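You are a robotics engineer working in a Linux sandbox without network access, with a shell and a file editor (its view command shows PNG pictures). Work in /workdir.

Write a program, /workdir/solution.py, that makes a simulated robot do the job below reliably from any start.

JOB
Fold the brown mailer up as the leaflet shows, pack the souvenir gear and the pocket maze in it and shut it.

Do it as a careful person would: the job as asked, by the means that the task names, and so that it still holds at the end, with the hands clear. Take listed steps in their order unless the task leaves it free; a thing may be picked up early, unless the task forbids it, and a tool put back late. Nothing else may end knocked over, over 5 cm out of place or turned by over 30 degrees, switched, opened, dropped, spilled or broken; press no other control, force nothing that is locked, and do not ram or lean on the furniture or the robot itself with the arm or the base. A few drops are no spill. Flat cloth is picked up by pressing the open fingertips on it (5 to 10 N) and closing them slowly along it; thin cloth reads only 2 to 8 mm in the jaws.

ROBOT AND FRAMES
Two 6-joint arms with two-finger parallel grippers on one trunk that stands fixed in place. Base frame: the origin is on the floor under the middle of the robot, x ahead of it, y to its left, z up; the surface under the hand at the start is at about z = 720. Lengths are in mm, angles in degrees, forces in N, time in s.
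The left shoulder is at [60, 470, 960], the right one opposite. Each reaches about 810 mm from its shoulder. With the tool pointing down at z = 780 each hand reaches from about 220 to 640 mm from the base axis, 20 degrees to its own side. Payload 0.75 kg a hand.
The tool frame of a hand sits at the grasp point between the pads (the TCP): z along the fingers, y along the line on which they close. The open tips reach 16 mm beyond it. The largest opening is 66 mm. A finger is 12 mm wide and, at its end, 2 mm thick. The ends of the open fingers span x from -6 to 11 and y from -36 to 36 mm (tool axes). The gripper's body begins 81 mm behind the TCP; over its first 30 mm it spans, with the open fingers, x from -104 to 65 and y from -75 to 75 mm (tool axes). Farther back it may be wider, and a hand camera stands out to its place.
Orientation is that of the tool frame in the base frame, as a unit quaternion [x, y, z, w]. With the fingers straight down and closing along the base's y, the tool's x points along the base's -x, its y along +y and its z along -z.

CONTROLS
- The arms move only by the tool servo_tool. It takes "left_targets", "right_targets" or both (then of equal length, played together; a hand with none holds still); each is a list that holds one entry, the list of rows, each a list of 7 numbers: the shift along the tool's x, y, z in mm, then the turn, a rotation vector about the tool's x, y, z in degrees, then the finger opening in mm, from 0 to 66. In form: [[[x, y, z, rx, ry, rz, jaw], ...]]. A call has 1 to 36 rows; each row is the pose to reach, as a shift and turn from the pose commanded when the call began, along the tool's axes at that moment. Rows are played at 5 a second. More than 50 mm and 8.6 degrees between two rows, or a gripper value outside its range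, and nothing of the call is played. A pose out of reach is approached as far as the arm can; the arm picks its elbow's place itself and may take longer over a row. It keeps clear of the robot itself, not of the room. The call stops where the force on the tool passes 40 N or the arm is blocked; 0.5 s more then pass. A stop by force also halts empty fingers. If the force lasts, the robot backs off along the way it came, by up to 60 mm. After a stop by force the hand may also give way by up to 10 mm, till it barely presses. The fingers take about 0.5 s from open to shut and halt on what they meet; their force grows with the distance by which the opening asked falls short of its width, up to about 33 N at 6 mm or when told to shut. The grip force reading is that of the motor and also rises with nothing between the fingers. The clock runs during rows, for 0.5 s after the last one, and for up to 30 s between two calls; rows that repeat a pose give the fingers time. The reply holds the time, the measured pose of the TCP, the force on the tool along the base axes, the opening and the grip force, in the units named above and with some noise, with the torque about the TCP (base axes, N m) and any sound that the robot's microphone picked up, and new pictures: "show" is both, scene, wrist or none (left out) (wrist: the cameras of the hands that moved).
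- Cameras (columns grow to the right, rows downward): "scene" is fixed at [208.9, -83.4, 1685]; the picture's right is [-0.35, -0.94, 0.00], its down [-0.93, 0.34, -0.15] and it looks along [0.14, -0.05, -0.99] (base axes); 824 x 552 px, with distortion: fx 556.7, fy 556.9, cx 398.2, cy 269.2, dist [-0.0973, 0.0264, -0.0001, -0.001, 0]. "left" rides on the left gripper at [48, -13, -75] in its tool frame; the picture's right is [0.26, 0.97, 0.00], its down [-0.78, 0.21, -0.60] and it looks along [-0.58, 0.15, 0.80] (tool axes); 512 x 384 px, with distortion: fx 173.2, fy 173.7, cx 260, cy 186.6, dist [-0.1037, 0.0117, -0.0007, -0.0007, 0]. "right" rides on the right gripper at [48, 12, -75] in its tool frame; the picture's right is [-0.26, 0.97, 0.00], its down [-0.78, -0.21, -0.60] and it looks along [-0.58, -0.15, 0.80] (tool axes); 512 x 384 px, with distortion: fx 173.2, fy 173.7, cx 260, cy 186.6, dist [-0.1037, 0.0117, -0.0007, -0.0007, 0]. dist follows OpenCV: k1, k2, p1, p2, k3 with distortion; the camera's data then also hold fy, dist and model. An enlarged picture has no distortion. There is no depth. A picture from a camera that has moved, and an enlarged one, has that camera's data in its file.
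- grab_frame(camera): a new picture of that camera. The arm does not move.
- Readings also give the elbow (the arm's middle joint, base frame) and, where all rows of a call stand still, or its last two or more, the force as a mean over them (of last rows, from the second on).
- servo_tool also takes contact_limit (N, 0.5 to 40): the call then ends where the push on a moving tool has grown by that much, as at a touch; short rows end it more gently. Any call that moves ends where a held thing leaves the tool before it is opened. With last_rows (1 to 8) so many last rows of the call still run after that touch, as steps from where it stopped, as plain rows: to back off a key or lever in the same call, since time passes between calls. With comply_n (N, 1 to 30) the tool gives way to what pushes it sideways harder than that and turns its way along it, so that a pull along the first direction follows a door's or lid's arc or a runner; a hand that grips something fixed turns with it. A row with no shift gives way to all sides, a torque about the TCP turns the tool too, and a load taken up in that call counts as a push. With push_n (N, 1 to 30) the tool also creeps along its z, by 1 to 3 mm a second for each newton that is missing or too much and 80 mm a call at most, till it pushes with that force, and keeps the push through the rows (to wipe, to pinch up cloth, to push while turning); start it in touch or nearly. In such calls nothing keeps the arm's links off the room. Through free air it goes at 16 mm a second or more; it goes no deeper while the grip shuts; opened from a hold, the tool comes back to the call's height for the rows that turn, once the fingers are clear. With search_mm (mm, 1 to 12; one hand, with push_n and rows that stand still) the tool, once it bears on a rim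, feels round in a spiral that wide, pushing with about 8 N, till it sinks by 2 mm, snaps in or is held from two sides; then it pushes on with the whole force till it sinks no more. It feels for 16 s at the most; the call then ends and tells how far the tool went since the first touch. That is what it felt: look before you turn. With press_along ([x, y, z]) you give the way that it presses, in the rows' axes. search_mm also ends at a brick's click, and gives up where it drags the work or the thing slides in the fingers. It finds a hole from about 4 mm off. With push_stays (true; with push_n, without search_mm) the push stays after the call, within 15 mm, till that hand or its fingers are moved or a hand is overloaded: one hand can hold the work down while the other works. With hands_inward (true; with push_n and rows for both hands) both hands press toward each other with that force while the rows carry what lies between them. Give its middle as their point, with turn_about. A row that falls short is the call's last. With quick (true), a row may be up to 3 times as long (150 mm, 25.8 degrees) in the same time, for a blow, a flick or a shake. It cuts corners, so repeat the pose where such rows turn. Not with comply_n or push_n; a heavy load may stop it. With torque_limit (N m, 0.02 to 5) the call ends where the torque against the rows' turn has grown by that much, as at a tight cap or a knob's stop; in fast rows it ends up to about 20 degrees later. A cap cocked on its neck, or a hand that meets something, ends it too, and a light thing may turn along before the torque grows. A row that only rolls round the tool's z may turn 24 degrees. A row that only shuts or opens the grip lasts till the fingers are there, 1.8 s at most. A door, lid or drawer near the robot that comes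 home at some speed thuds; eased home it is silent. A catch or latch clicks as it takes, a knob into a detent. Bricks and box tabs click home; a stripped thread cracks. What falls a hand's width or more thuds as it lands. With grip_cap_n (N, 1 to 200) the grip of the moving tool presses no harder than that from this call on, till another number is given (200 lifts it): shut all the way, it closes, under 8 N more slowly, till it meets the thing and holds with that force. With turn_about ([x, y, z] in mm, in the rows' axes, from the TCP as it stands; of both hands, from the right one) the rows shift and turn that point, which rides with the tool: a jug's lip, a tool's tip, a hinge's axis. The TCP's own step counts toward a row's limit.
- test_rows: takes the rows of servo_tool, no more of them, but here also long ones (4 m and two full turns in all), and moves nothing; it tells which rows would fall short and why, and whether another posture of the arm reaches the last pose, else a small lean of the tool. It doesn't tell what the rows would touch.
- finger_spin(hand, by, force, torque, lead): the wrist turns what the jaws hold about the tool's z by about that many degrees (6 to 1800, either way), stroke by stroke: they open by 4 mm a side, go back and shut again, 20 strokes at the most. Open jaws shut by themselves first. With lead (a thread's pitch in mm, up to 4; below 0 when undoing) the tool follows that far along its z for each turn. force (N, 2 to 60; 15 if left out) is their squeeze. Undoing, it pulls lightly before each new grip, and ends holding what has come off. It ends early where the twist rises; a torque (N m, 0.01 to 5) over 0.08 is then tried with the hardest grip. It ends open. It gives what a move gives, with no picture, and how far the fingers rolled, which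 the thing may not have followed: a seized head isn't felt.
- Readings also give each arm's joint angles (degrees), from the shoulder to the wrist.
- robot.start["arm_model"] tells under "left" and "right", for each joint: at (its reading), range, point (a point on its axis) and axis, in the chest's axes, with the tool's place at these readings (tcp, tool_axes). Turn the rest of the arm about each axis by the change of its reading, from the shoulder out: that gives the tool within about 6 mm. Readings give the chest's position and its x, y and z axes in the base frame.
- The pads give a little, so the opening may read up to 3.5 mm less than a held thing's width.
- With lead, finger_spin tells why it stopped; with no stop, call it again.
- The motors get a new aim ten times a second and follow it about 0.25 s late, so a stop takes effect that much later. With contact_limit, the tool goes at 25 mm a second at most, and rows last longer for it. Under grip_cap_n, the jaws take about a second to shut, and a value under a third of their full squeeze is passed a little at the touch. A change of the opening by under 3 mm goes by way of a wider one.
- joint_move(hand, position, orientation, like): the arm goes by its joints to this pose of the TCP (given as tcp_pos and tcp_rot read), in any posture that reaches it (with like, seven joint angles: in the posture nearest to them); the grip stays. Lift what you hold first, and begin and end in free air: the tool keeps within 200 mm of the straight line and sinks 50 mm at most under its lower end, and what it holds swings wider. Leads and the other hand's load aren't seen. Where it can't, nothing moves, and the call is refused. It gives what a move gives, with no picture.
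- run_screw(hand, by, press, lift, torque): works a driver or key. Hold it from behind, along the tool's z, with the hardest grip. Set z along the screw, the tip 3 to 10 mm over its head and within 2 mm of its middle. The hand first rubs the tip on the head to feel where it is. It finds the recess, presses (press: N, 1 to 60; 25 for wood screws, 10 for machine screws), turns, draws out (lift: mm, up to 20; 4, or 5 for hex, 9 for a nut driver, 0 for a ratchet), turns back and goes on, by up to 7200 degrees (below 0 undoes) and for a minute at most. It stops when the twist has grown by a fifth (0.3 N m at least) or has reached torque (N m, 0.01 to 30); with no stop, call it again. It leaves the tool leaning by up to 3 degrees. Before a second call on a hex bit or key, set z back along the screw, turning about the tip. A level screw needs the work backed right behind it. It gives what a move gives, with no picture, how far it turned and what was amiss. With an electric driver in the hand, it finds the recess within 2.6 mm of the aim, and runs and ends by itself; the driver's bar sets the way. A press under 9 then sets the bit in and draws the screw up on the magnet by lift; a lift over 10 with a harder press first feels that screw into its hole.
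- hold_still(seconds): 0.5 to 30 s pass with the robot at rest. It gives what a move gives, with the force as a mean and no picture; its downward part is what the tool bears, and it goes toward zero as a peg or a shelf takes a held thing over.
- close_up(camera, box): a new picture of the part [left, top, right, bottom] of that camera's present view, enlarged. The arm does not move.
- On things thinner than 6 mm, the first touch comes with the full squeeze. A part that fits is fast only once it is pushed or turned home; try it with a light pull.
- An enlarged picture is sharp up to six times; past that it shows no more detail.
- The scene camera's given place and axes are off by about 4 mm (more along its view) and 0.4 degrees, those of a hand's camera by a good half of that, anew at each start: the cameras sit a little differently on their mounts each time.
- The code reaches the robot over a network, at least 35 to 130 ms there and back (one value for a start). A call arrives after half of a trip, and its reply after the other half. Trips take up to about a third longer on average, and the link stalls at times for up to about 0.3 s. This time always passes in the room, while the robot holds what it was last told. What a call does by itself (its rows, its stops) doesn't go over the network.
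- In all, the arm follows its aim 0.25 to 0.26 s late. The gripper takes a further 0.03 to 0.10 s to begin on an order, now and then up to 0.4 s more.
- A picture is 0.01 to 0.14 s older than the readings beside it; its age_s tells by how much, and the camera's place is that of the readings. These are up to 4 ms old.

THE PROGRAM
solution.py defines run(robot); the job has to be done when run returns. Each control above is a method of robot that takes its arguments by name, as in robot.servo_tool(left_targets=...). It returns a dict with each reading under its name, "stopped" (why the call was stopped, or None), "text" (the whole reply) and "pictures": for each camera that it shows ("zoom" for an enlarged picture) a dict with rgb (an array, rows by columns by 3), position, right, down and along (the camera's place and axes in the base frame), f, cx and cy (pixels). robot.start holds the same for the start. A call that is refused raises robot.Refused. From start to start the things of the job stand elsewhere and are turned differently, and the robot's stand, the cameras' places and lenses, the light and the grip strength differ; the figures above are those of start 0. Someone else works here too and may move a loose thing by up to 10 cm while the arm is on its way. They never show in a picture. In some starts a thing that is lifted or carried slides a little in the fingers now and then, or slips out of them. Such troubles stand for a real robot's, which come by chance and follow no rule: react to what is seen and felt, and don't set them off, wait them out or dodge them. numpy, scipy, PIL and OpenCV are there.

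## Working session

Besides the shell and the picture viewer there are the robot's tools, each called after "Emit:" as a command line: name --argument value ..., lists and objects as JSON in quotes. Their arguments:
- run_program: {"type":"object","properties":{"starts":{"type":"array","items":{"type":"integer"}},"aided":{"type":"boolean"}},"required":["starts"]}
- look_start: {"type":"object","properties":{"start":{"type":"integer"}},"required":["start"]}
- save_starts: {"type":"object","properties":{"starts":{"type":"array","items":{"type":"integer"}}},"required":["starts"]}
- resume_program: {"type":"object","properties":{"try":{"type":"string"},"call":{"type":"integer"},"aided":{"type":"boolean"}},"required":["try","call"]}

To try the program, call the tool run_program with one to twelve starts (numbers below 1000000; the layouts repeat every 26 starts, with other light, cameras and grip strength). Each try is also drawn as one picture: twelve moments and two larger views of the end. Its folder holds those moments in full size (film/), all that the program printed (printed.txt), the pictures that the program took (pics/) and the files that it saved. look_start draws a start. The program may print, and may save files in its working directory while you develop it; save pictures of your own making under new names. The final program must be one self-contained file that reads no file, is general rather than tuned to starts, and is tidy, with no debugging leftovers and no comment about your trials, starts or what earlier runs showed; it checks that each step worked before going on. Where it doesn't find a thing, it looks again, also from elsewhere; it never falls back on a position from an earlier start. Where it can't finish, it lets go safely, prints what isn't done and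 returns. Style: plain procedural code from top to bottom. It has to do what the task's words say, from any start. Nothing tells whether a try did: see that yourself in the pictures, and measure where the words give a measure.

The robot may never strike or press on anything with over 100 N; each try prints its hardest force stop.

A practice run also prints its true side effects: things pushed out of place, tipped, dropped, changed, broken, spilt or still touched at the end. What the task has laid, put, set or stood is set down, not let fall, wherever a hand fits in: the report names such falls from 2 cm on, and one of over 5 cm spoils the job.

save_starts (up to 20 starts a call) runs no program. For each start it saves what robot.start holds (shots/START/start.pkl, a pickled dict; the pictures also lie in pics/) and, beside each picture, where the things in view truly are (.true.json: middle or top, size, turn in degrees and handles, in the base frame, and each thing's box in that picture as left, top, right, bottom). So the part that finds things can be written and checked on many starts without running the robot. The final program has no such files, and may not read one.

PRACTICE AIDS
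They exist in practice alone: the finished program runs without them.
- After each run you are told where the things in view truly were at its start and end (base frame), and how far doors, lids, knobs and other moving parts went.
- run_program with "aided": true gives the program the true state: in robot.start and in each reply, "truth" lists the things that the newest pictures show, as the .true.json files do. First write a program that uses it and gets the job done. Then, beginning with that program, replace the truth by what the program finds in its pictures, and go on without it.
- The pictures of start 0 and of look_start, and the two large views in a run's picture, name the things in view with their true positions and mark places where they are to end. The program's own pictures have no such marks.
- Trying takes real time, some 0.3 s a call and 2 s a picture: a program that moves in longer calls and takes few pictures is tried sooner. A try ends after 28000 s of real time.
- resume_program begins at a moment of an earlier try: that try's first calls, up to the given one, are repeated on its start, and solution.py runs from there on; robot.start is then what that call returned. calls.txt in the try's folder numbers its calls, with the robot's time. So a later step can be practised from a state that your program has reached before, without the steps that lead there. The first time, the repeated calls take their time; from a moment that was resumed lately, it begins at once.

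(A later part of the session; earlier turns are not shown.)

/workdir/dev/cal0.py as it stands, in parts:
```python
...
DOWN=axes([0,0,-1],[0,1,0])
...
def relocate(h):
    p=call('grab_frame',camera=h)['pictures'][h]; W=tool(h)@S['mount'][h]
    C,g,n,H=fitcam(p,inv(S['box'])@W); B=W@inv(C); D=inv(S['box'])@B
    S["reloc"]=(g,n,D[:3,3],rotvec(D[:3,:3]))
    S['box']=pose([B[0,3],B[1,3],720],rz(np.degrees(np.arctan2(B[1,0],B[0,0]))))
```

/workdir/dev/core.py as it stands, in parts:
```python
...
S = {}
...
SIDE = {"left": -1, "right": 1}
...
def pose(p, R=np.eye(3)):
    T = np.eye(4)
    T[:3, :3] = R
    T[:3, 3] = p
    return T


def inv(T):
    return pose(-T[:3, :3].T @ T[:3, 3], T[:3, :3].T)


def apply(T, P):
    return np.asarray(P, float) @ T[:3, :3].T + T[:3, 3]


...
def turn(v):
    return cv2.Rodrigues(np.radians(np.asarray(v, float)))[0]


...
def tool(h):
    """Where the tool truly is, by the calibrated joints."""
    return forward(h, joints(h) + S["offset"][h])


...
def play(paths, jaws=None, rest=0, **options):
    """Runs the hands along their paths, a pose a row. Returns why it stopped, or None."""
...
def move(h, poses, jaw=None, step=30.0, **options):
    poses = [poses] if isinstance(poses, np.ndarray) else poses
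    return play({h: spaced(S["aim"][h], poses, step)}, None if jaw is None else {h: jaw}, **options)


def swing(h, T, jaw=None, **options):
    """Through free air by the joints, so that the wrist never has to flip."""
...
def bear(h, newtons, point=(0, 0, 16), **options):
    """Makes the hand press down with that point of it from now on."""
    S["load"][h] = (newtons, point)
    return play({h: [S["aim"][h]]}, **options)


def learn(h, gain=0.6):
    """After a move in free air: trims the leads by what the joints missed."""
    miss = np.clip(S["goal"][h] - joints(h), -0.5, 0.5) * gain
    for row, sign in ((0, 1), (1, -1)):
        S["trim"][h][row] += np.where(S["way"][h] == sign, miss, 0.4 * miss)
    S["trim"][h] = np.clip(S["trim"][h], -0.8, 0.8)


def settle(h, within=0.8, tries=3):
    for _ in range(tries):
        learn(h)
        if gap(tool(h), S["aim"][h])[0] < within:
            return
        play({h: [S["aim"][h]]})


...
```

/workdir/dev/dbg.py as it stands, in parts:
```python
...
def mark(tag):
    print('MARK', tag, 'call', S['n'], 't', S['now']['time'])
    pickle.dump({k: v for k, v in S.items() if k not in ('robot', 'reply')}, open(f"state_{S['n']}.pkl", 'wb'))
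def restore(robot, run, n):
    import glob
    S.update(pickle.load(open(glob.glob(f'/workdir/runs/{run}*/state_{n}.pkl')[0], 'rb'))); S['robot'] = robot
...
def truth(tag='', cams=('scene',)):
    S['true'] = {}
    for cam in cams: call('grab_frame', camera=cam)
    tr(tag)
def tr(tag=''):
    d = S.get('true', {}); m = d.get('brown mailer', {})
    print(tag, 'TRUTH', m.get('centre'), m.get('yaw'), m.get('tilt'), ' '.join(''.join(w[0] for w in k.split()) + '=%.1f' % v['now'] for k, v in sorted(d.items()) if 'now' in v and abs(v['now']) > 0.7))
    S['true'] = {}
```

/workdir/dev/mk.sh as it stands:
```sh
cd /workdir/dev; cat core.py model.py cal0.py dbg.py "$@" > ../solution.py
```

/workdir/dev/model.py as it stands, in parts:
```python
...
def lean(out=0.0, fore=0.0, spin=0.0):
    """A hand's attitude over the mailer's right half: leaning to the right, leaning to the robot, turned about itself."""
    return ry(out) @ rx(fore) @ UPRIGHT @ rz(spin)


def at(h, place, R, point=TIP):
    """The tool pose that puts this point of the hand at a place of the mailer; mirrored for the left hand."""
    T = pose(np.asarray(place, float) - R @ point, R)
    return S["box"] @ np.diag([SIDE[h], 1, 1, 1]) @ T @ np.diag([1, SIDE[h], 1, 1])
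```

Emit:
resume_program --try "019_start8" --call 16 --aided true

```text
start 8: the program ran to its end; ended at 231 s after 123 calls; force stops 0; side effects: mailer left roll is still touched; mailer left inner is still touched; picture: runs/020_start8/film.png
truly, at the start (base frame, mm): brown mailer middle [320.0, 51.0, 721.0], turned -80.0 degrees; souvenir gear middle [447.0, -124.0, 728.0], turned 79.0 degrees; brown mailer inside top [324.0, 51.0, 723.0], turned -80.0 degrees; pocket maze middle [601.0, -73.0, 728.0], turned 18.0 degrees; brown mailer right inner wall middle [351.0, -130.0, 721.0], turned to 0.0 degrees (shut 90.0, open 0.0); brown mailer right wall top middle [345.0, -98.0, 721.0], turned to 0.0 degrees (shut 90.0, open 0.0); brown mailer right outer wall middle [340.0, -66.0, 721.0], turned to -0.0 degrees (shut 90.0, open 0.0); brown mailer right back ear middle [418.0, -42.0, 721.0], turned to 0.0 degrees (shut 90.0, open 0.0); brown mailer right front ear middle [259.0, -69.0, 721.0], turned to -0.0 degrees (shut 90.0, open 0.0); brown mailer right lid wing middle [497.0, -19.0, 721.0], turned to 0.0 degrees (shut 90.0, open 0.0); brown mailer left outer wall middle [301.0, 167.0, 721.0], turned to -0.0 degrees (shut 90.0, open 0.0); brown mailer back wall middle [401.0, 64.0, 721.0], turned to -0.0 degrees (shut 90.0, open 0.0); brown mailer left back ear middle [382.0, 171.0, 721.0], turned to 0.0 degrees (shut 90.0, open 0.0); brown mailer left wall top middle [295.0, 200.0, 721.0], turned to 0.0 degrees (shut 90.0, open 0.0); brown mailer front wall middle [240.0, 37.0, 721.0], turned to -0.0 degrees (shut 90.0, open 0.0); brown mailer left front ear middle [223.0, 144.0, 721.0], turned to -0.0 degrees (shut 90.0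, open 0.0)
truly, at the end (base frame, mm): brown mailer middle [329.0, 32.0, 722.0], turned -80.0 degrees; souvenir gear middle [447.0, -124.0, 728.0], turned 79.0 degrees; brown mailer inside top [333.0, 33.0, 723.0], turned -80.0 degrees; pocket maze middle [601.0, -73.0, 728.0], turned 18.0 degrees; brown mailer left inner wall middle [298.0, 213.0, 722.0], turned to 0.3 degrees (shut 90.0, open 0.0); brown mailer left wall top middle [303.0, 181.0, 721.0], turned to -0.2 degrees (shut 90.0, open 0.0); brown mailer left outer wall middle [309.0, 148.0, 722.0], turned to -0.1 degrees (shut 90.0, open 0.0); brown mailer left back ear middle [390.0, 152.0, 722.0], turned to 0.0 degrees (shut 90.0, open 0.0); brown mailer left front ear middle [231.0, 125.0, 722.0], turned to 0.1 degrees (shut 90.0, open 0.0); brown mailer left lid wing middle [472.0, 157.0, 722.0], turned to 0.0 degrees (shut 90.0, open 0.0); brown mailer back wall middle [410.0, 46.0, 722.0], turned to -0.0 degrees (shut 90.0, open 0.0); brown mailer front wall middle [248.0, 18.0, 722.0], turned to 0.0 degrees (shut 90.0, open 0.0); brown mailer lid middle [489.0, 60.0, 722.0], turned to 0.0 degrees (shut 90.0, open 0.0); brown mailer right inner wall middle [360.0, -148.0, 722.0], turned to 0.0 degrees (shut 90.0, open 0.0); brown mailer right wall top middle [354.0, -117.0, 722.0], turned to 0.0 degrees (shut 90.0, open 0.0); brown mailer tuck flap middle [564.0, 72.0, 722.0], turned to 0.0 degrees (shut 90.0, open 0.0)
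truly, parts that move: brown mailer right inner wall turns from 90 (shut) to 0 (open) degrees: 0 at the start, 0 to 0 on the way, 0 at the end; brown mailer right wall top turns from 90 (shut) to 0 (open) degrees: 0 at the start, 0 to 0 on the way, 0 at the end; brown mailer right outer wall turns from 90 (shut) to 0 (open) degrees: -0 at the start, -0 to -0 on the way, 0 at the end; brown mailer right back ear turns from 90 (shut) to 0 (open) degrees: 0 at the start, 0 to 0.1 on the way, 0.1 at the end; brown mailer right front ear turns from 90 (shut) to 0 (open) degrees: -0 at the start, -0 to -0 on the way, -0 at the end; brown mailer right lid wing turns from 90 (shut) to 0 (open) degrees: 0 at the start, 0 to 0 on the way, 0 at the end; brown mailer left outer wall turns from 90 (shut) to 0 (open) degrees: -0 at the start, -0.1 to -0 on the way, -0.1 at the end; brown mailer back wall turns from 90 (shut) to 0 (open) degrees: -0 at the start, -0 to 0.1 on the way, -0 at the end
TEST -1.7 7 10
[3.1 0.9 j65.8 g0.0 F12] [2.8 0.9 j59.7 g6.3 F14] 0[3.0 2.9 j58.9 g5.2 F11] 2[2.9 4.7 j58.8 g5.0 F8] 5[2.9 7.8 j57.9 g5.4 F10] 9[3.3 12.2 j57.8 g5.5 F9] 15[3.4 18.0 j57.6 g4.7 F11]
    TRUTH [320.0, 52.0, 721.0] -81.0 0 liw=12.0 lwt=5.2
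TEST -1.7 3 10
[2.8 0.7 j64.9 g0.0 F12] [2.8 0.6 j59.0 g3.4 F13] 0[2.9 2.4 j59.0 g3.5 F8] 2[2.9 4.5 j58.8 g2.5 F10] 5[3.0 7.6 j58.7 g3.1 F10] 9[3.1 11.9 j58.7 g2.7 F8] 15[3.5 18.3 j58.7 g2.0 F9]
    TRUTH [321.0, 49.0, 721.0] -81.0 0 liw=10.6 lwt=6.9
TEST -1.7 200 2
[2.9 0.8 j64.1 g0.1 F12] [2.8 0.6 j59.0 g5.6 F15] 0[3.0 2.4 j59.1 g5.4 F10] 2[3.0 4.7 j58.7 g4.5 F8] 5[3.2 7.8 j58.6 g4.1 F10] 9[3.3 12.1 j58.5 g4.3 F10] 15[3.4 18.2 j58.5 g3.7 F10]
    TRUTH [323.0, 47.0, 721.0] -80.0 0 liw=11.4 lwt=6.3
TEST -2.5 7 10
[3.3 0.3 j65.8 g2.3 F20] [3.0 0.4 j62.8 g4.1 F19] 0[3.0 2.6 j58.4 g7.2 F12] 2[2.9 4.7 j58.4 g6.7 F12] 5[3.1 7.8 j58.4 g6.9 F11] 9[3.1 11.9 j57.9 g5.7 F11] 15[3.4 17.9 j57.8 g5.0 F10]
    TRUTH [323.0, 45.0, 721.0] -80.0 0 liw=11.4 lwt=5.5
TEST -2.5 3 10
[2.9 0.0 j65.2 g1.5 F17] [2.8 0.2 j59.2 g2.7 F18] 0[2.8 2.6 j59.2 g2.4 F10] 2[3.0 4.7 j58.9 g3.0 F12] 5[3.0 7.7 j58.9 g2.5 F9] 9[3.2 12.4 j59.0 g2.6 F10] 15[3.4 18.4 j58.6 g1.9 F12]
    TRUTH [325.0, 43.0, 721.0] -80.0 0 liw=11.5 lwt=6.8
TEST -2.5 200 2
[3.2 0.3 j65.3 g0.5 F16] [3.1 0.4 j59.0 g4.5 F17] 0[3.0 2.7 j59.0 g4.4 F11] 2[3.1 4.9 j58.9 g5.0 F11] 5[3.2 8.0 j58.6 g3.9 F12] 9[3.2 11.9 j58.6 g3.9 F9] 15[3.5 18.5 j58.7 g3.3 F11]
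    TRUTH [325.0, 42.0, 722.0] -81.0 0 liw=11.8 lwt=6.3
TEST -3.2 4 10
[3.8 0.1 j65.3 g1.9 F17] [3.4 0.2 j62.0 g3.0 F24] 0[3.0 2.9 j55.8 g5.7 F12] 2[3.0 4.6 j50.9 g1.0 F9] 5[2.9 6.9 j49.8 g0.6 F9] 9[2.9 10.7 j49.9 g0.4 F9] 15[3.2 15.9 j49.9 g0.0 F8]
    TRUTH [326.0, 41.0, 722.0] -81.0 0 liw=1.1
TEST -3.2 200 2
[3.9 0.2 j65.1 g1.4 F18] [2.9 0.1 j58.8 g4.5 F28] 0[3.0 3.1 j56.8 g0.1 F16] 2[3.0 5.0 j57.2 g0.1 F15] 5[2.9 8.0 j56.5 g0.0 F14] 9[3.0 12.0 j56.5 g0.1 F13] 15[3.0 17.9 j56.5 g0.0 F11]
    TRUTH [328.0, 36.0, 722.0] -80.0 0
```

```bash
cd /workdir/dev; cat > e9.py <<'EOF'
def pry(h, pivot, way, spin, span, roll, cap=3, press=12):
    R0=lean(0,0,spin); sg=np.sign(R0[:2,1]@way); axis=np.array([way[1],-way[0],0.])
    def P(a,w,jaw): return at(h,[*pivot,w],turn(axis*a)@R0,(2.5,-sg*jaw/2,16))
    j0=min(66,span+4.5); t0=-2.6; o=(2.5,-sg*j0/2,16)
    def st():
        M=inv(S['box'])@tool(h); j=S['now'][h+'_grip_width']; w=[apply(M,[2.5,k*sg*SIDE[h]*j/2,16])[2] for k in (-1,1)]
        return '[%.1f %.1f j%.1f g%.1f F%.0f]'%(*w,j,S['now'][h+'_grip_force'],S['now'][h+'_contact_force'][2])
    swing(h,P(t0,90,j0),jaw=j0); move(h,P(t0,45,j0),rest=1); learn(h); relocate(h)
    move(h,P(t0,9,j0),step=12); settle(h)
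    move(h,P(t0,2.4,j0),step=3); bear(h,press,np.array(o)*[1,SIDE[h],1],rest=1); out=[st()]
    move(h,S['aim'][h],jaw=span-10,grip_cap_n=cap,rest=3); out.append(st())
    play({h:[P(a,2.4,j0) for a in np.arange(t0,0.1,0.26)]}); out.append(st()); print(' '.join(out))
    for a0,a1 in ((0,15),(15,30),(30,roll)):
        play({h:[P(a,2.4,j0-2) for a in np.arange(a0+1.5,a1+.1,1.5)]},show='wrist'); tr('  %d %s'%(a1,st()))
    move(h,S['aim'][h],jaw=66,grip_cap_n=200,rest=2); bear(h,0)
    T=S['aim'][h]; move(h,[T@pose([0,0,-15]),pose([0,0,60])@T@pose([0,0,-15])],step=10); truth('after',('scene',h))
def run(robot):
    restore(robot,'019',16)
    try:
        pry('left',(103,49),(0,1),-90,59.5,54); mark('back')
        swing('left',at('left',[150,0,130],lean(0,0,0)))
        pry('left',(151,0),(1,0),0,59.6,45); mark('left')
        swing('left',pose([300,330,900],DOWN))
        pry('right',(151,0),(1,0),0,59.6,36); mark('right')
    except Failed as e: print(e)
EOF
sh mk.sh e9.py
```

```text
(no output)
```

Emit:
resume_program --try "019_start8" --call 16 --aided true

```text
start 8: the program ran to its end; ended at 164 s after 56 calls; force stops 0; side effects: none; picture: runs/021_start8/film.png
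truly, at the start (base frame, mm): brown mailer middle [320.0, 51.0, 721.0], turned -80.0 degrees; souvenir gear middle [447.0, -124.0, 728.0], turned 79.0 degrees; brown mailer inside top [324.0, 51.0, 723.0], turned -80.0 degrees; pocket maze middle [601.0, -73.0, 728.0], turned 18.0 degrees; brown mailer right inner wall middle [351.0, -130.0, 721.0], turned to 0.0 degrees (shut 90.0, open 0.0); brown mailer right wall top middle [345.0, -98.0, 721.0], turned to 0.0 degrees (shut 90.0, open 0.0); brown mailer right outer wall middle [340.0, -66.0, 721.0], turned to -0.0 degrees (shut 90.0, open 0.0); brown mailer right back ear middle [418.0, -42.0, 721.0], turned to 0.0 degrees (shut 90.0, open 0.0); brown mailer right front ear middle [259.0, -69.0, 721.0], turned to -0.0 degrees (shut 90.0, open 0.0); brown mailer right lid wing middle [497.0, -19.0, 721.0], turned to 0.0 degrees (shut 90.0, open 0.0); brown mailer left outer wall middle [301.0, 167.0, 721.0], turned to -0.0 degrees (shut 90.0, open 0.0); brown mailer back wall middle [401.0, 64.0, 721.0], turned to -0.0 degrees (shut 90.0, open 0.0); brown mailer left back ear middle [382.0, 171.0, 721.0], turned to 0.0 degrees (shut 90.0, open 0.0); brown mailer left wall top middle [295.0, 200.0, 721.0], turned to 0.0 degrees (shut 90.0, open 0.0); brown mailer front wall middle [240.0, 37.0, 721.0], turned to -0.0 degrees (shut 90.0, open 0.0); brown mailer left front ear middle [223.0, 144.0, 721.0], turned to -0.0 degrees (shut 90.0, open 0.0)
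truly, at the end (base frame, mm): brown mailer middle [323.0, 51.0, 722.0], turned -80.0 degrees; souvenir gear middle [447.0, -124.0, 728.0], turned 79.0 degrees; pocket maze middle [601.0, -73.0, 728.0], turned 18.0 degrees; brown mailer right inner wall middle [354.0, -130.0, 725.0], turned to 7.0 degrees (shut 90.0, open 0.0); brown mailer right wall top middle [348.0, -98.0, 722.0], turned to -0.9 degrees (shut 90.0, open 0.0); brown mailer right outer wall middle [342.0, -66.0, 722.0], turned to 0.1 degrees (shut 90.0, open 0.0); brown mailer right back ear middle [420.0, -42.0, 722.0], turned to 0.0 degrees (shut 90.0, open 0.0); brown mailer right front ear middle [261.0, -69.0, 722.0], turned to 0.0 degrees (shut 90.0, open 0.0); brown mailer right lid wing middle [500.0, -19.0, 722.0], turned to 0.0 degrees (shut 90.0, open 0.0); brown mailer left inner wall middle [292.0, 231.0, 725.0], turned to 7.6 degrees (shut 90.0, open 0.0); brown mailer back wall middle [403.0, 65.0, 722.0], turned to -0.0 degrees (shut 90.0, open 0.0); brown mailer front wall middle [242.0, 37.0, 722.0], turned to 0.0 degrees (shut 90.0, open 0.0); brown mailer left wall top middle [297.0, 199.0, 722.0], turned to -0.3 degrees (shut 90.0, open 0.0); brown mailer left outer wall middle [303.0, 167.0, 722.0], turned to 0.0 degrees (shut 90.0, open 0.0); brown mailer lid middle [483.0, 78.0, 722.0], turned to 0.0 degrees (shut 90.0, open 0.0); brown mailer left back ear middle [384.0, 171.0, 722.0], turned to 0.2 degrees (shut 90.0, open 0.0)
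truly, parts that move: brown mailer right inner wall turns from 90 (shut) to 0 (open) degrees: 0 at the start, 0 to 24.4 on the way, 7 at the end; brown mailer right wall top turns from 90 (shut) to 0 (open) degrees: 0 at the start, -1.3 to 8.2 on the way, -0.9 at the end; brown mailer right outer wall turns from 90 (shut) to 0 (open) degrees: -0 at the start, -0.1 to 0.1 on the way, 0.1 at the end; brown mailer right back ear turns from 90 (shut) to 0 (open) degrees: 0 at the start, 0 to 0 on the way, 0 at the end; brown mailer right front ear turns from 90 (shut) to 0 (open) degrees: -0 at the start, -0 to -0 on the way, 0 at the end; brown mailer right lid wing turns from 90 (shut) to 0 (open) degrees: 0 at the start, 0 to 0 on the way, 0 at the end; brown mailer left outer wall turns from 90 (shut) to 0 (open) degrees: -0 at the start, -0.1 to 0.1 on the way, 0 at the end; brown mailer back wall turns from 90 (shut) to 0 (open) degrees: -0 at the start, -0 to 2.2 on the way, -0 at the end
[3.1 0.0 j65.6 g0.0 F14] [3.0 0.3 j58.0 g2.2 F14] [2.8 3.0 j55.0 g3.1 F1]
  15 [3.4 16.5 j50.0 g0.1 F-3] TRUTH [321.0, 52.0, 721.0] -81.0 0 
  30 [3.9 28.5 j49.9 g0.0 F7] TRUTH [321.0, 51.0, 722.0] -81.0 0 
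  54 [4.4 44.1 j49.5 g0.0 F6] TRUTH [321.0, 52.0, 722.0] -81.0 0 
after TRUTH [320.0, 51.0, 721.0] -80.0 0 
MARK back call 35 t 94.5
[3.2 0.2 j65.9 g0.6 F16] [2.7 0.1 j58.2 g5.0 F17] [2.8 2.4 j57.8 g5.4 F10]
  15 [3.5 18.3 j57.8 g3.7 F12] TRUTH [320.0, 53.0, 722.0] -81.0 0 liw=12.4 lwt=5.5
  30 [4.0 32.5 j57.3 g2.9 F12] TRUTH [320.0, 53.0, 721.0] -81.0 0 liw=23.6 lwt=9.7
  45 [4.0 39.0 j49.4 g0.1 F8] TRUTH [320.0, 52.0, 722.0] -81.0 0 liw=7.5 lwt=-1.0
after TRUTH [322.0, 46.0, 722.0] -80.0 0 liw=7.6
MARK left call 54 t 129.8
[2.5 -0.7 j66.0 g0.1 F10] [1.9 -0.5 j55.6 g3.0 F12] [1.9 1.9 j55.6 g3.0 F7]
  15 [2.9 17.3 j55.5 g2.2 F9] TRUTH [322.0, 45.0, 722.0] -80.0 0 liw=7.6 riw=12.7 rwt=5.1
  30 [3.6 31.1 j55.1 g1.2 F10] TRUTH [322.0, 45.0, 722.0] -80.0 0 liw=7.6 riw=24.4 rwt=8.2
  36 [2.8 32.4 j49.9 g0.1 F7] TRUTH [322.0, 45.0, 722.0] -80.0 0 liw=7.6 riw=7.1 rwt=-1.3
after TRUTH [323.0, 51.0, 722.0] -80.0 0 liw=7.6 riw=7.0 rwt=-0.9
MARK right call 72 t 163.5
```

```bash
cd /workdir; ls; ls dev; cat dev/core.py
```

```text
dev
pics
runs
shots
solution.py
start0
cal.pkl
cal0.py
core.py
dbg.py
e1.py
e2.py
e3.py
e4.py
e5.py
e6.py
e7.py
e8.py
e9.py
lib0.py
mk.sh
model.py
p1.py
plan.py
show.py
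t1.py
t2.py
t3.py
t4.py
t5.py
t6.py
t7.py
u.py
vis0.py
import cv2
import numpy as np
from scipy.optimize import least_squares
from scipy.spatial.transform import Rotation

S = {}
HANDS = ("left", "right")
SIDE = {"left": -1, "right": 1}
OTHER = {"left": "right", "right": "left"}
TABLE = 720.0


# ---------------------------------------------------------------- poses

def sin(a):
    return np.sin(np.radians(a))


def cos(a):
    return np.cos(np.radians(a))


def rx(a):
    c, s = cos(a), sin(a)
    return np.array([[1, 0, 0], [0, c, -s], [0, s, c]])


def ry(a):
    c, s = cos(a), sin(a)
    return np.array([[c, 0, s], [0, 1, 0], [-s, 0, c]])


def rz(a):
    c, s = cos(a), sin(a)
    return np.array([[c, -s, 0], [s, c, 0], [0, 0, 1]])


def pose(p, R=np.eye(3)):
    T = np.eye(4)
    T[:3, :3] = R
    T[:3, 3] = p
    return T


def inv(T):
    return pose(-T[:3, :3].T @ T[:3, 3], T[:3, :3].T)


def apply(T, P):
    return np.asarray(P, float) @ T[:3, :3].T + T[:3, 3]


def rotvec(R):
    return np.degrees(cv2.Rodrigues(np.ascontiguousarray(R))[0].ravel())


def turn(v):
    return cv2.Rodrigues(np.radians(np.asarray(v, float)))[0]


def nudge(x):
    return pose(x[:3], turn(x[3:6]))


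def unit(v):
    v = np.asarray(v, float)
    return v / np.linalg.norm(v)


def axes(z, y):
    z = unit(z)
    y = unit(np.asarray(y, float) - z * (np.asarray(y, float) @ z))
    return np.stack([np.cross(y, z), y, z], 1)


def blend(A, B, f):
    return pose(A[:3, 3] + (B[:3, 3] - A[:3, 3]) * f, A[:3, :3] @ turn(rotvec(A[:3, :3].T @ B[:3, :3]) * f))


def gap(A, B):
    return np.linalg.norm(A[:3, 3] - B[:3, 3]), np.linalg.norm(rotvec(A[:3, :3].T @ B[:3, :3]))


# ---------------------------------------------------------------- arm model

FLANGE = ry(90)
WRIST = 199.7
LOW = np.array([-170, -100, 12, -168, 3, -168])
HIGH = np.array([170, 68, 172, 168, 121, 168])
GIVE = np.array([0.08, 0.147, 0.08, 0.5, 0.4, 0.5])


def chain(h, q):
    s = SIDE[h]
    shoulder = np.array([60, -470.0 * s, 960])
    R1 = rz(s * q[0])
    R2 = R1 @ ry(q[1])
    R3 = R2 @ ry(q[2] - 90)
    R4 = R3 @ rx(s * q[3])
    R5 = R4 @ ry(q[4])
    R6 = R5 @ rx(s * q[5])
    elbow = shoulder + R2 @ [60, 0, 300]
    wrist = elbow + R3[:, 0] * 300
    points = np.array([shoulder, shoulder, elbow, wrist, wrist, wrist])
    pins = np.array([s * R1[:, 2], R2[:, 1], R3[:, 1], s * R4[:, 0], R5[:, 1], s * R6[:, 0]])
    return pose(wrist + R6[:, 0] * WRIST, R6 @ FLANGE), points, pins


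def forward(h, q):
    return chain(h, q)[0]


def solve(h, T):
    """Joint angles for a tool pose; None if it is out of reach."""
    s = SIDE[h]
    w = T[:3, 3] - WRIST * T[:3, 2] - [60, -470.0 * s, 960]
    r, upper = np.hypot(w[0], w[1]), np.hypot(60, 300)
    d = np.hypot(r, w[2])
    if not 60 < d < upper + 298:
        return None
    q1 = np.degrees(np.arctan2(w[1], w[0]))
    lean = np.degrees(np.arctan2(r, w[2]) - np.arccos((upper ** 2 + d * d - 300 ** 2) / (2 * upper * d)))
    q2 = lean - np.degrees(np.arctan2(60, 300))
    q3 = np.degrees(np.arctan2(r - upper * sin(lean), w[2] - upper * cos(lean))) - q2
    W = (rz(q1) @ ry(q2 + q3 - 90)).T @ T[:3, :3] @ FLANGE.T
    q4, q5, q6 = np.arctan2(W[1, 0], -W[2, 0]), np.arccos(np.clip(W[0, 0], -1, 1)), np.arctan2(W[0, 1], W[0, 2])
    return np.r_[s * q1, q2, q3, np.degrees([s * q4, q5, s * q6])]


def reachable(h, T, margin=0.0):
    q = solve(h, T)
    return q is not None and bool(np.all(q > LOW + margin) and np.all(q < HIGH - margin))


def lead(h, q, way, load):
    """How far each joint's command has to lie off its angle to move it that way: friction, sag and a push downward."""
    T, points, pins = chain(h, q)

    def torque(centre, n=6):
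        arm = (centre - points) * 1e-3
        return (arm[:, 0] * pins[:, 1] - arm[:, 1] * pins[:, 0]) * (np.arange(6) < n)

    weight = 9.81 * (0.8 * torque((points[1] + points[2]) / 2, 2) + 0.9 * torque(0.4 * points[2] + 0.6 * points[3], 3)
                     + torque(points[3] + 90 * T[:3, 2] - 15 * T[:3, 0]))
    friction = np.array([0.135, 0.42, 0.235, 0.17, 0.25, 0.22]) + np.abs(weight) * [0, 0.085, 0.064, 0.05, 0.2, 0]
    sag = np.array([0.02, -0.38, -0.08, 0, -0.05, 0]) - weight * [0, 0.12, 0.057, 0.9, 0.37, 0.5]
    trim = S["trim"][h]
    push = GIVE * load[0] * torque(apply(T, load[1]))
    return sag + push + trim.mean(0) + way * (friction + (trim[0] - trim[1]) / 2)


# ---------------------------------------------------------------- moving

def call(name, **args):
    reply = getattr(S["robot"], name)(**args)
    S["now"].update({k: v for k, v in reply.items() if k != "pictures"})
    return reply


def reading(h):
    return pose(S["now"][h + "_tcp_pos"], Rotation.from_quat(S["now"][h + "_tcp_rot"]).as_matrix())


def joints(h):
    q = np.delete(np.array(S["now"][h + "_joint angles"], float), 2)
    T, points, pins = chain(h, q)
    J = np.cross(pins, T[:3, 3] - points).T * np.pi / 180
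    return q + J.T @ np.linalg.solve(J @ J.T + 2 * np.eye(3), reading(h)[:3, 3] - T[:3, 3])


def tool(h):
    """Where the tool truly is, by the calibrated joints."""
    return forward(h, joints(h) + S["offset"][h])


def jump(h, T):
    """Free move by the joints; it also fixes the commanded pose."""
    q = solve(h, T) - S["offset"][h]
    C = forward(h, q)
    call("joint_move", hand=h, position=C[:3, 3].tolist(),
         orientation=Rotation.from_matrix(C[:3, :3]).as_quat().tolist(), like=np.insert(q, 2, 0).tolist())
    S["command"][h], S["aim"][h], S["way"][h], S["goal"][h] = C, T, np.zeros(6), q


def spaced(first, poses, step, twist=7.0):
    out = []
    for T in poses:
        d, a = gap(first, T)
        n = max(1, int(np.ceil(max(d / step, a / twist) - 1e-6)))
        out += [blend(first, T, (i + 1) / n) for i in range(n)]
        first = T
    return out


def commands(h, path):
    """Commanded poses that take the arm truly along the path; also the joints and ways they end in."""
    q, way, out, load = joints(h), S["way"][h].copy(), [], S["load"][h]
    if load[0] and S["goal"].get(h) is not None:
        q = S["goal"][h]
    for T in path:
        if not reachable(h, T):
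            raise Failed(f"a pose is out of the {h} hand's reach")
        goal = solve(h, T) - S["offset"][h]
        if np.abs(goal - q).max() > 60:
            raise Failed(f"the {h} wrist would have to flip")
        moved = np.abs(goal - q) > 0.04
        new = np.where(moved, np.sign(goal - q), way)
        out.append([])
        if new[1] != way[1] and np.abs(goal - q)[:3].max() < 1.5:
            out[-1].append(forward(h, q + lead(h, q, new * 0.8, load)))
        q, way = np.where(moved, goal, q), new
        out[-1].append(forward(h, goal + lead(h, goal, way, load)))
    return out, q, way


def play(paths, jaws=None, rest=0, **options):
    """Runs the hands along their paths, a pose a row. Returns why it stopped, or None."""
    n = max(len(p) for p in paths.values()) + rest
    plans, openings = {}, {}
    for h, path in paths.items():
        jaw = (jaws or {}).get(h, S["jaw"][h])
        openings[h] = [jaw] * n if np.isscalar(jaw) else list(jaw) + [jaw[-1]] * (n - len(jaw))
        plans[h], S["goal"][h], S["way"][h] = commands(h, list(path) + [path[-1]] * (n - len(path)))
        S["aim"][h] = path[-1]
    rows = {h: [] for h in paths}
    last = {h: S["command"][h] for h in paths}
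    for k in range(n):
        for i in range(-max(len(plans[h][k]) for h in paths), 0):
            nxt = {h: plans[h][k][i] if -i <= len(plans[h][k]) else last[h] for h in paths}
            parts = max(int(np.ceil(max(d / 48, a / 8.3, 0.1))) for d, a in (gap(last[h], nxt[h]) for h in paths))
            for h in paths:
                rows[h] += [(blend(last[h], nxt[h], (j + 1) / parts), openings[h][k]) for j in range(parts)]
            last = nxt
    total = len(next(iter(rows.values())))
    show = options.pop("show", None)
    for k in range(0, total, 36):
        args = dict(options)
        for h in paths:
            shifts = [(inv(S["command"][h]) @ T, jaw) for T, jaw in rows[h][k:k + 36]]
            args[h + "_targets"] = [[[*D[:3, 3].tolist(), *rotvec(D[:3, :3]).tolist(), float(jaw)] for D, jaw in shifts]]
            S["command"][h], S["jaw"][h] = rows[h][k:k + 36][-1]
        if show and k + 36 >= total:
            args["show"] = show
        S["reply"] = call("servo_tool", **args)
        if S["reply"]["stopped"]:
            print("stopped:", S["reply"]["stopped"])
            for h in paths:
                S["command"][h], S["aim"][h], S["way"][h], S["goal"][h] = reading(h), tool(h), np.zeros(6), joints(h)
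            return S["reply"]["stopped"]
    return None


def move(h, poses, jaw=None, step=30.0, **options):
    poses = [poses] if isinstance(poses, np.ndarray) else poses
    return play({h: spaced(S["aim"][h], poses, step)}, None if jaw is None else {h: jaw}, **options)


def swing(h, T, jaw=None, **options):
    """Through free air by the joints, so that the wrist never has to flip."""
    if not reachable(h, T):
        raise Failed(f"a pose is out of the {h} hand's reach")
    a, b = solve(h, S["aim"][h]), solve(h, T)
    n = int(np.abs((b - a) / [4, 4, 5, 7, 7, 8]).max()) + 1
    return move(h, [forward(h, a + (b - a) * (i + 1) / n) for i in range(n)], jaw, 45, **options)


def bear(h, newtons, point=(0, 0, 16), **options):
    """Makes the hand press down with that point of it from now on."""
    S["load"][h] = (newtons, point)
    return play({h: [S["aim"][h]]}, **options)


def learn(h, gain=0.6):
    """After a move in free air: trims the leads by what the joints missed."""
    miss = np.clip(S["goal"][h] - joints(h), -0.5, 0.5) * gain
    for row, sign in ((0, 1), (1, -1)):
        S["trim"][h][row] += np.where(S["way"][h] == sign, miss, 0.4 * miss)
    S["trim"][h] = np.clip(S["trim"][h], -0.8, 0.8)


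def settle(h, within=0.8, tries=3):
    for _ in range(tries):
        learn(h)
        if gap(tool(h), S["aim"][h])[0] < within:
            return
        play({h: [S["aim"][h]]})


class Failed(Exception):
    pass


def begin(robot):
    S.update(robot=robot, now={k: v for k, v in robot.start.items() if k != "pictures"}, command={}, aim={}, way={}, goal={})
    S["offset"] = {h: np.zeros(6) for h in HANDS}
    S["trim"] = {h: np.zeros((2, 6)) for h in HANDS}
    S["jaw"] = {h: 66.0 for h in HANDS}
    S["load"] = {h: (0, (0, 0, 16)) for h in HANDS}
```

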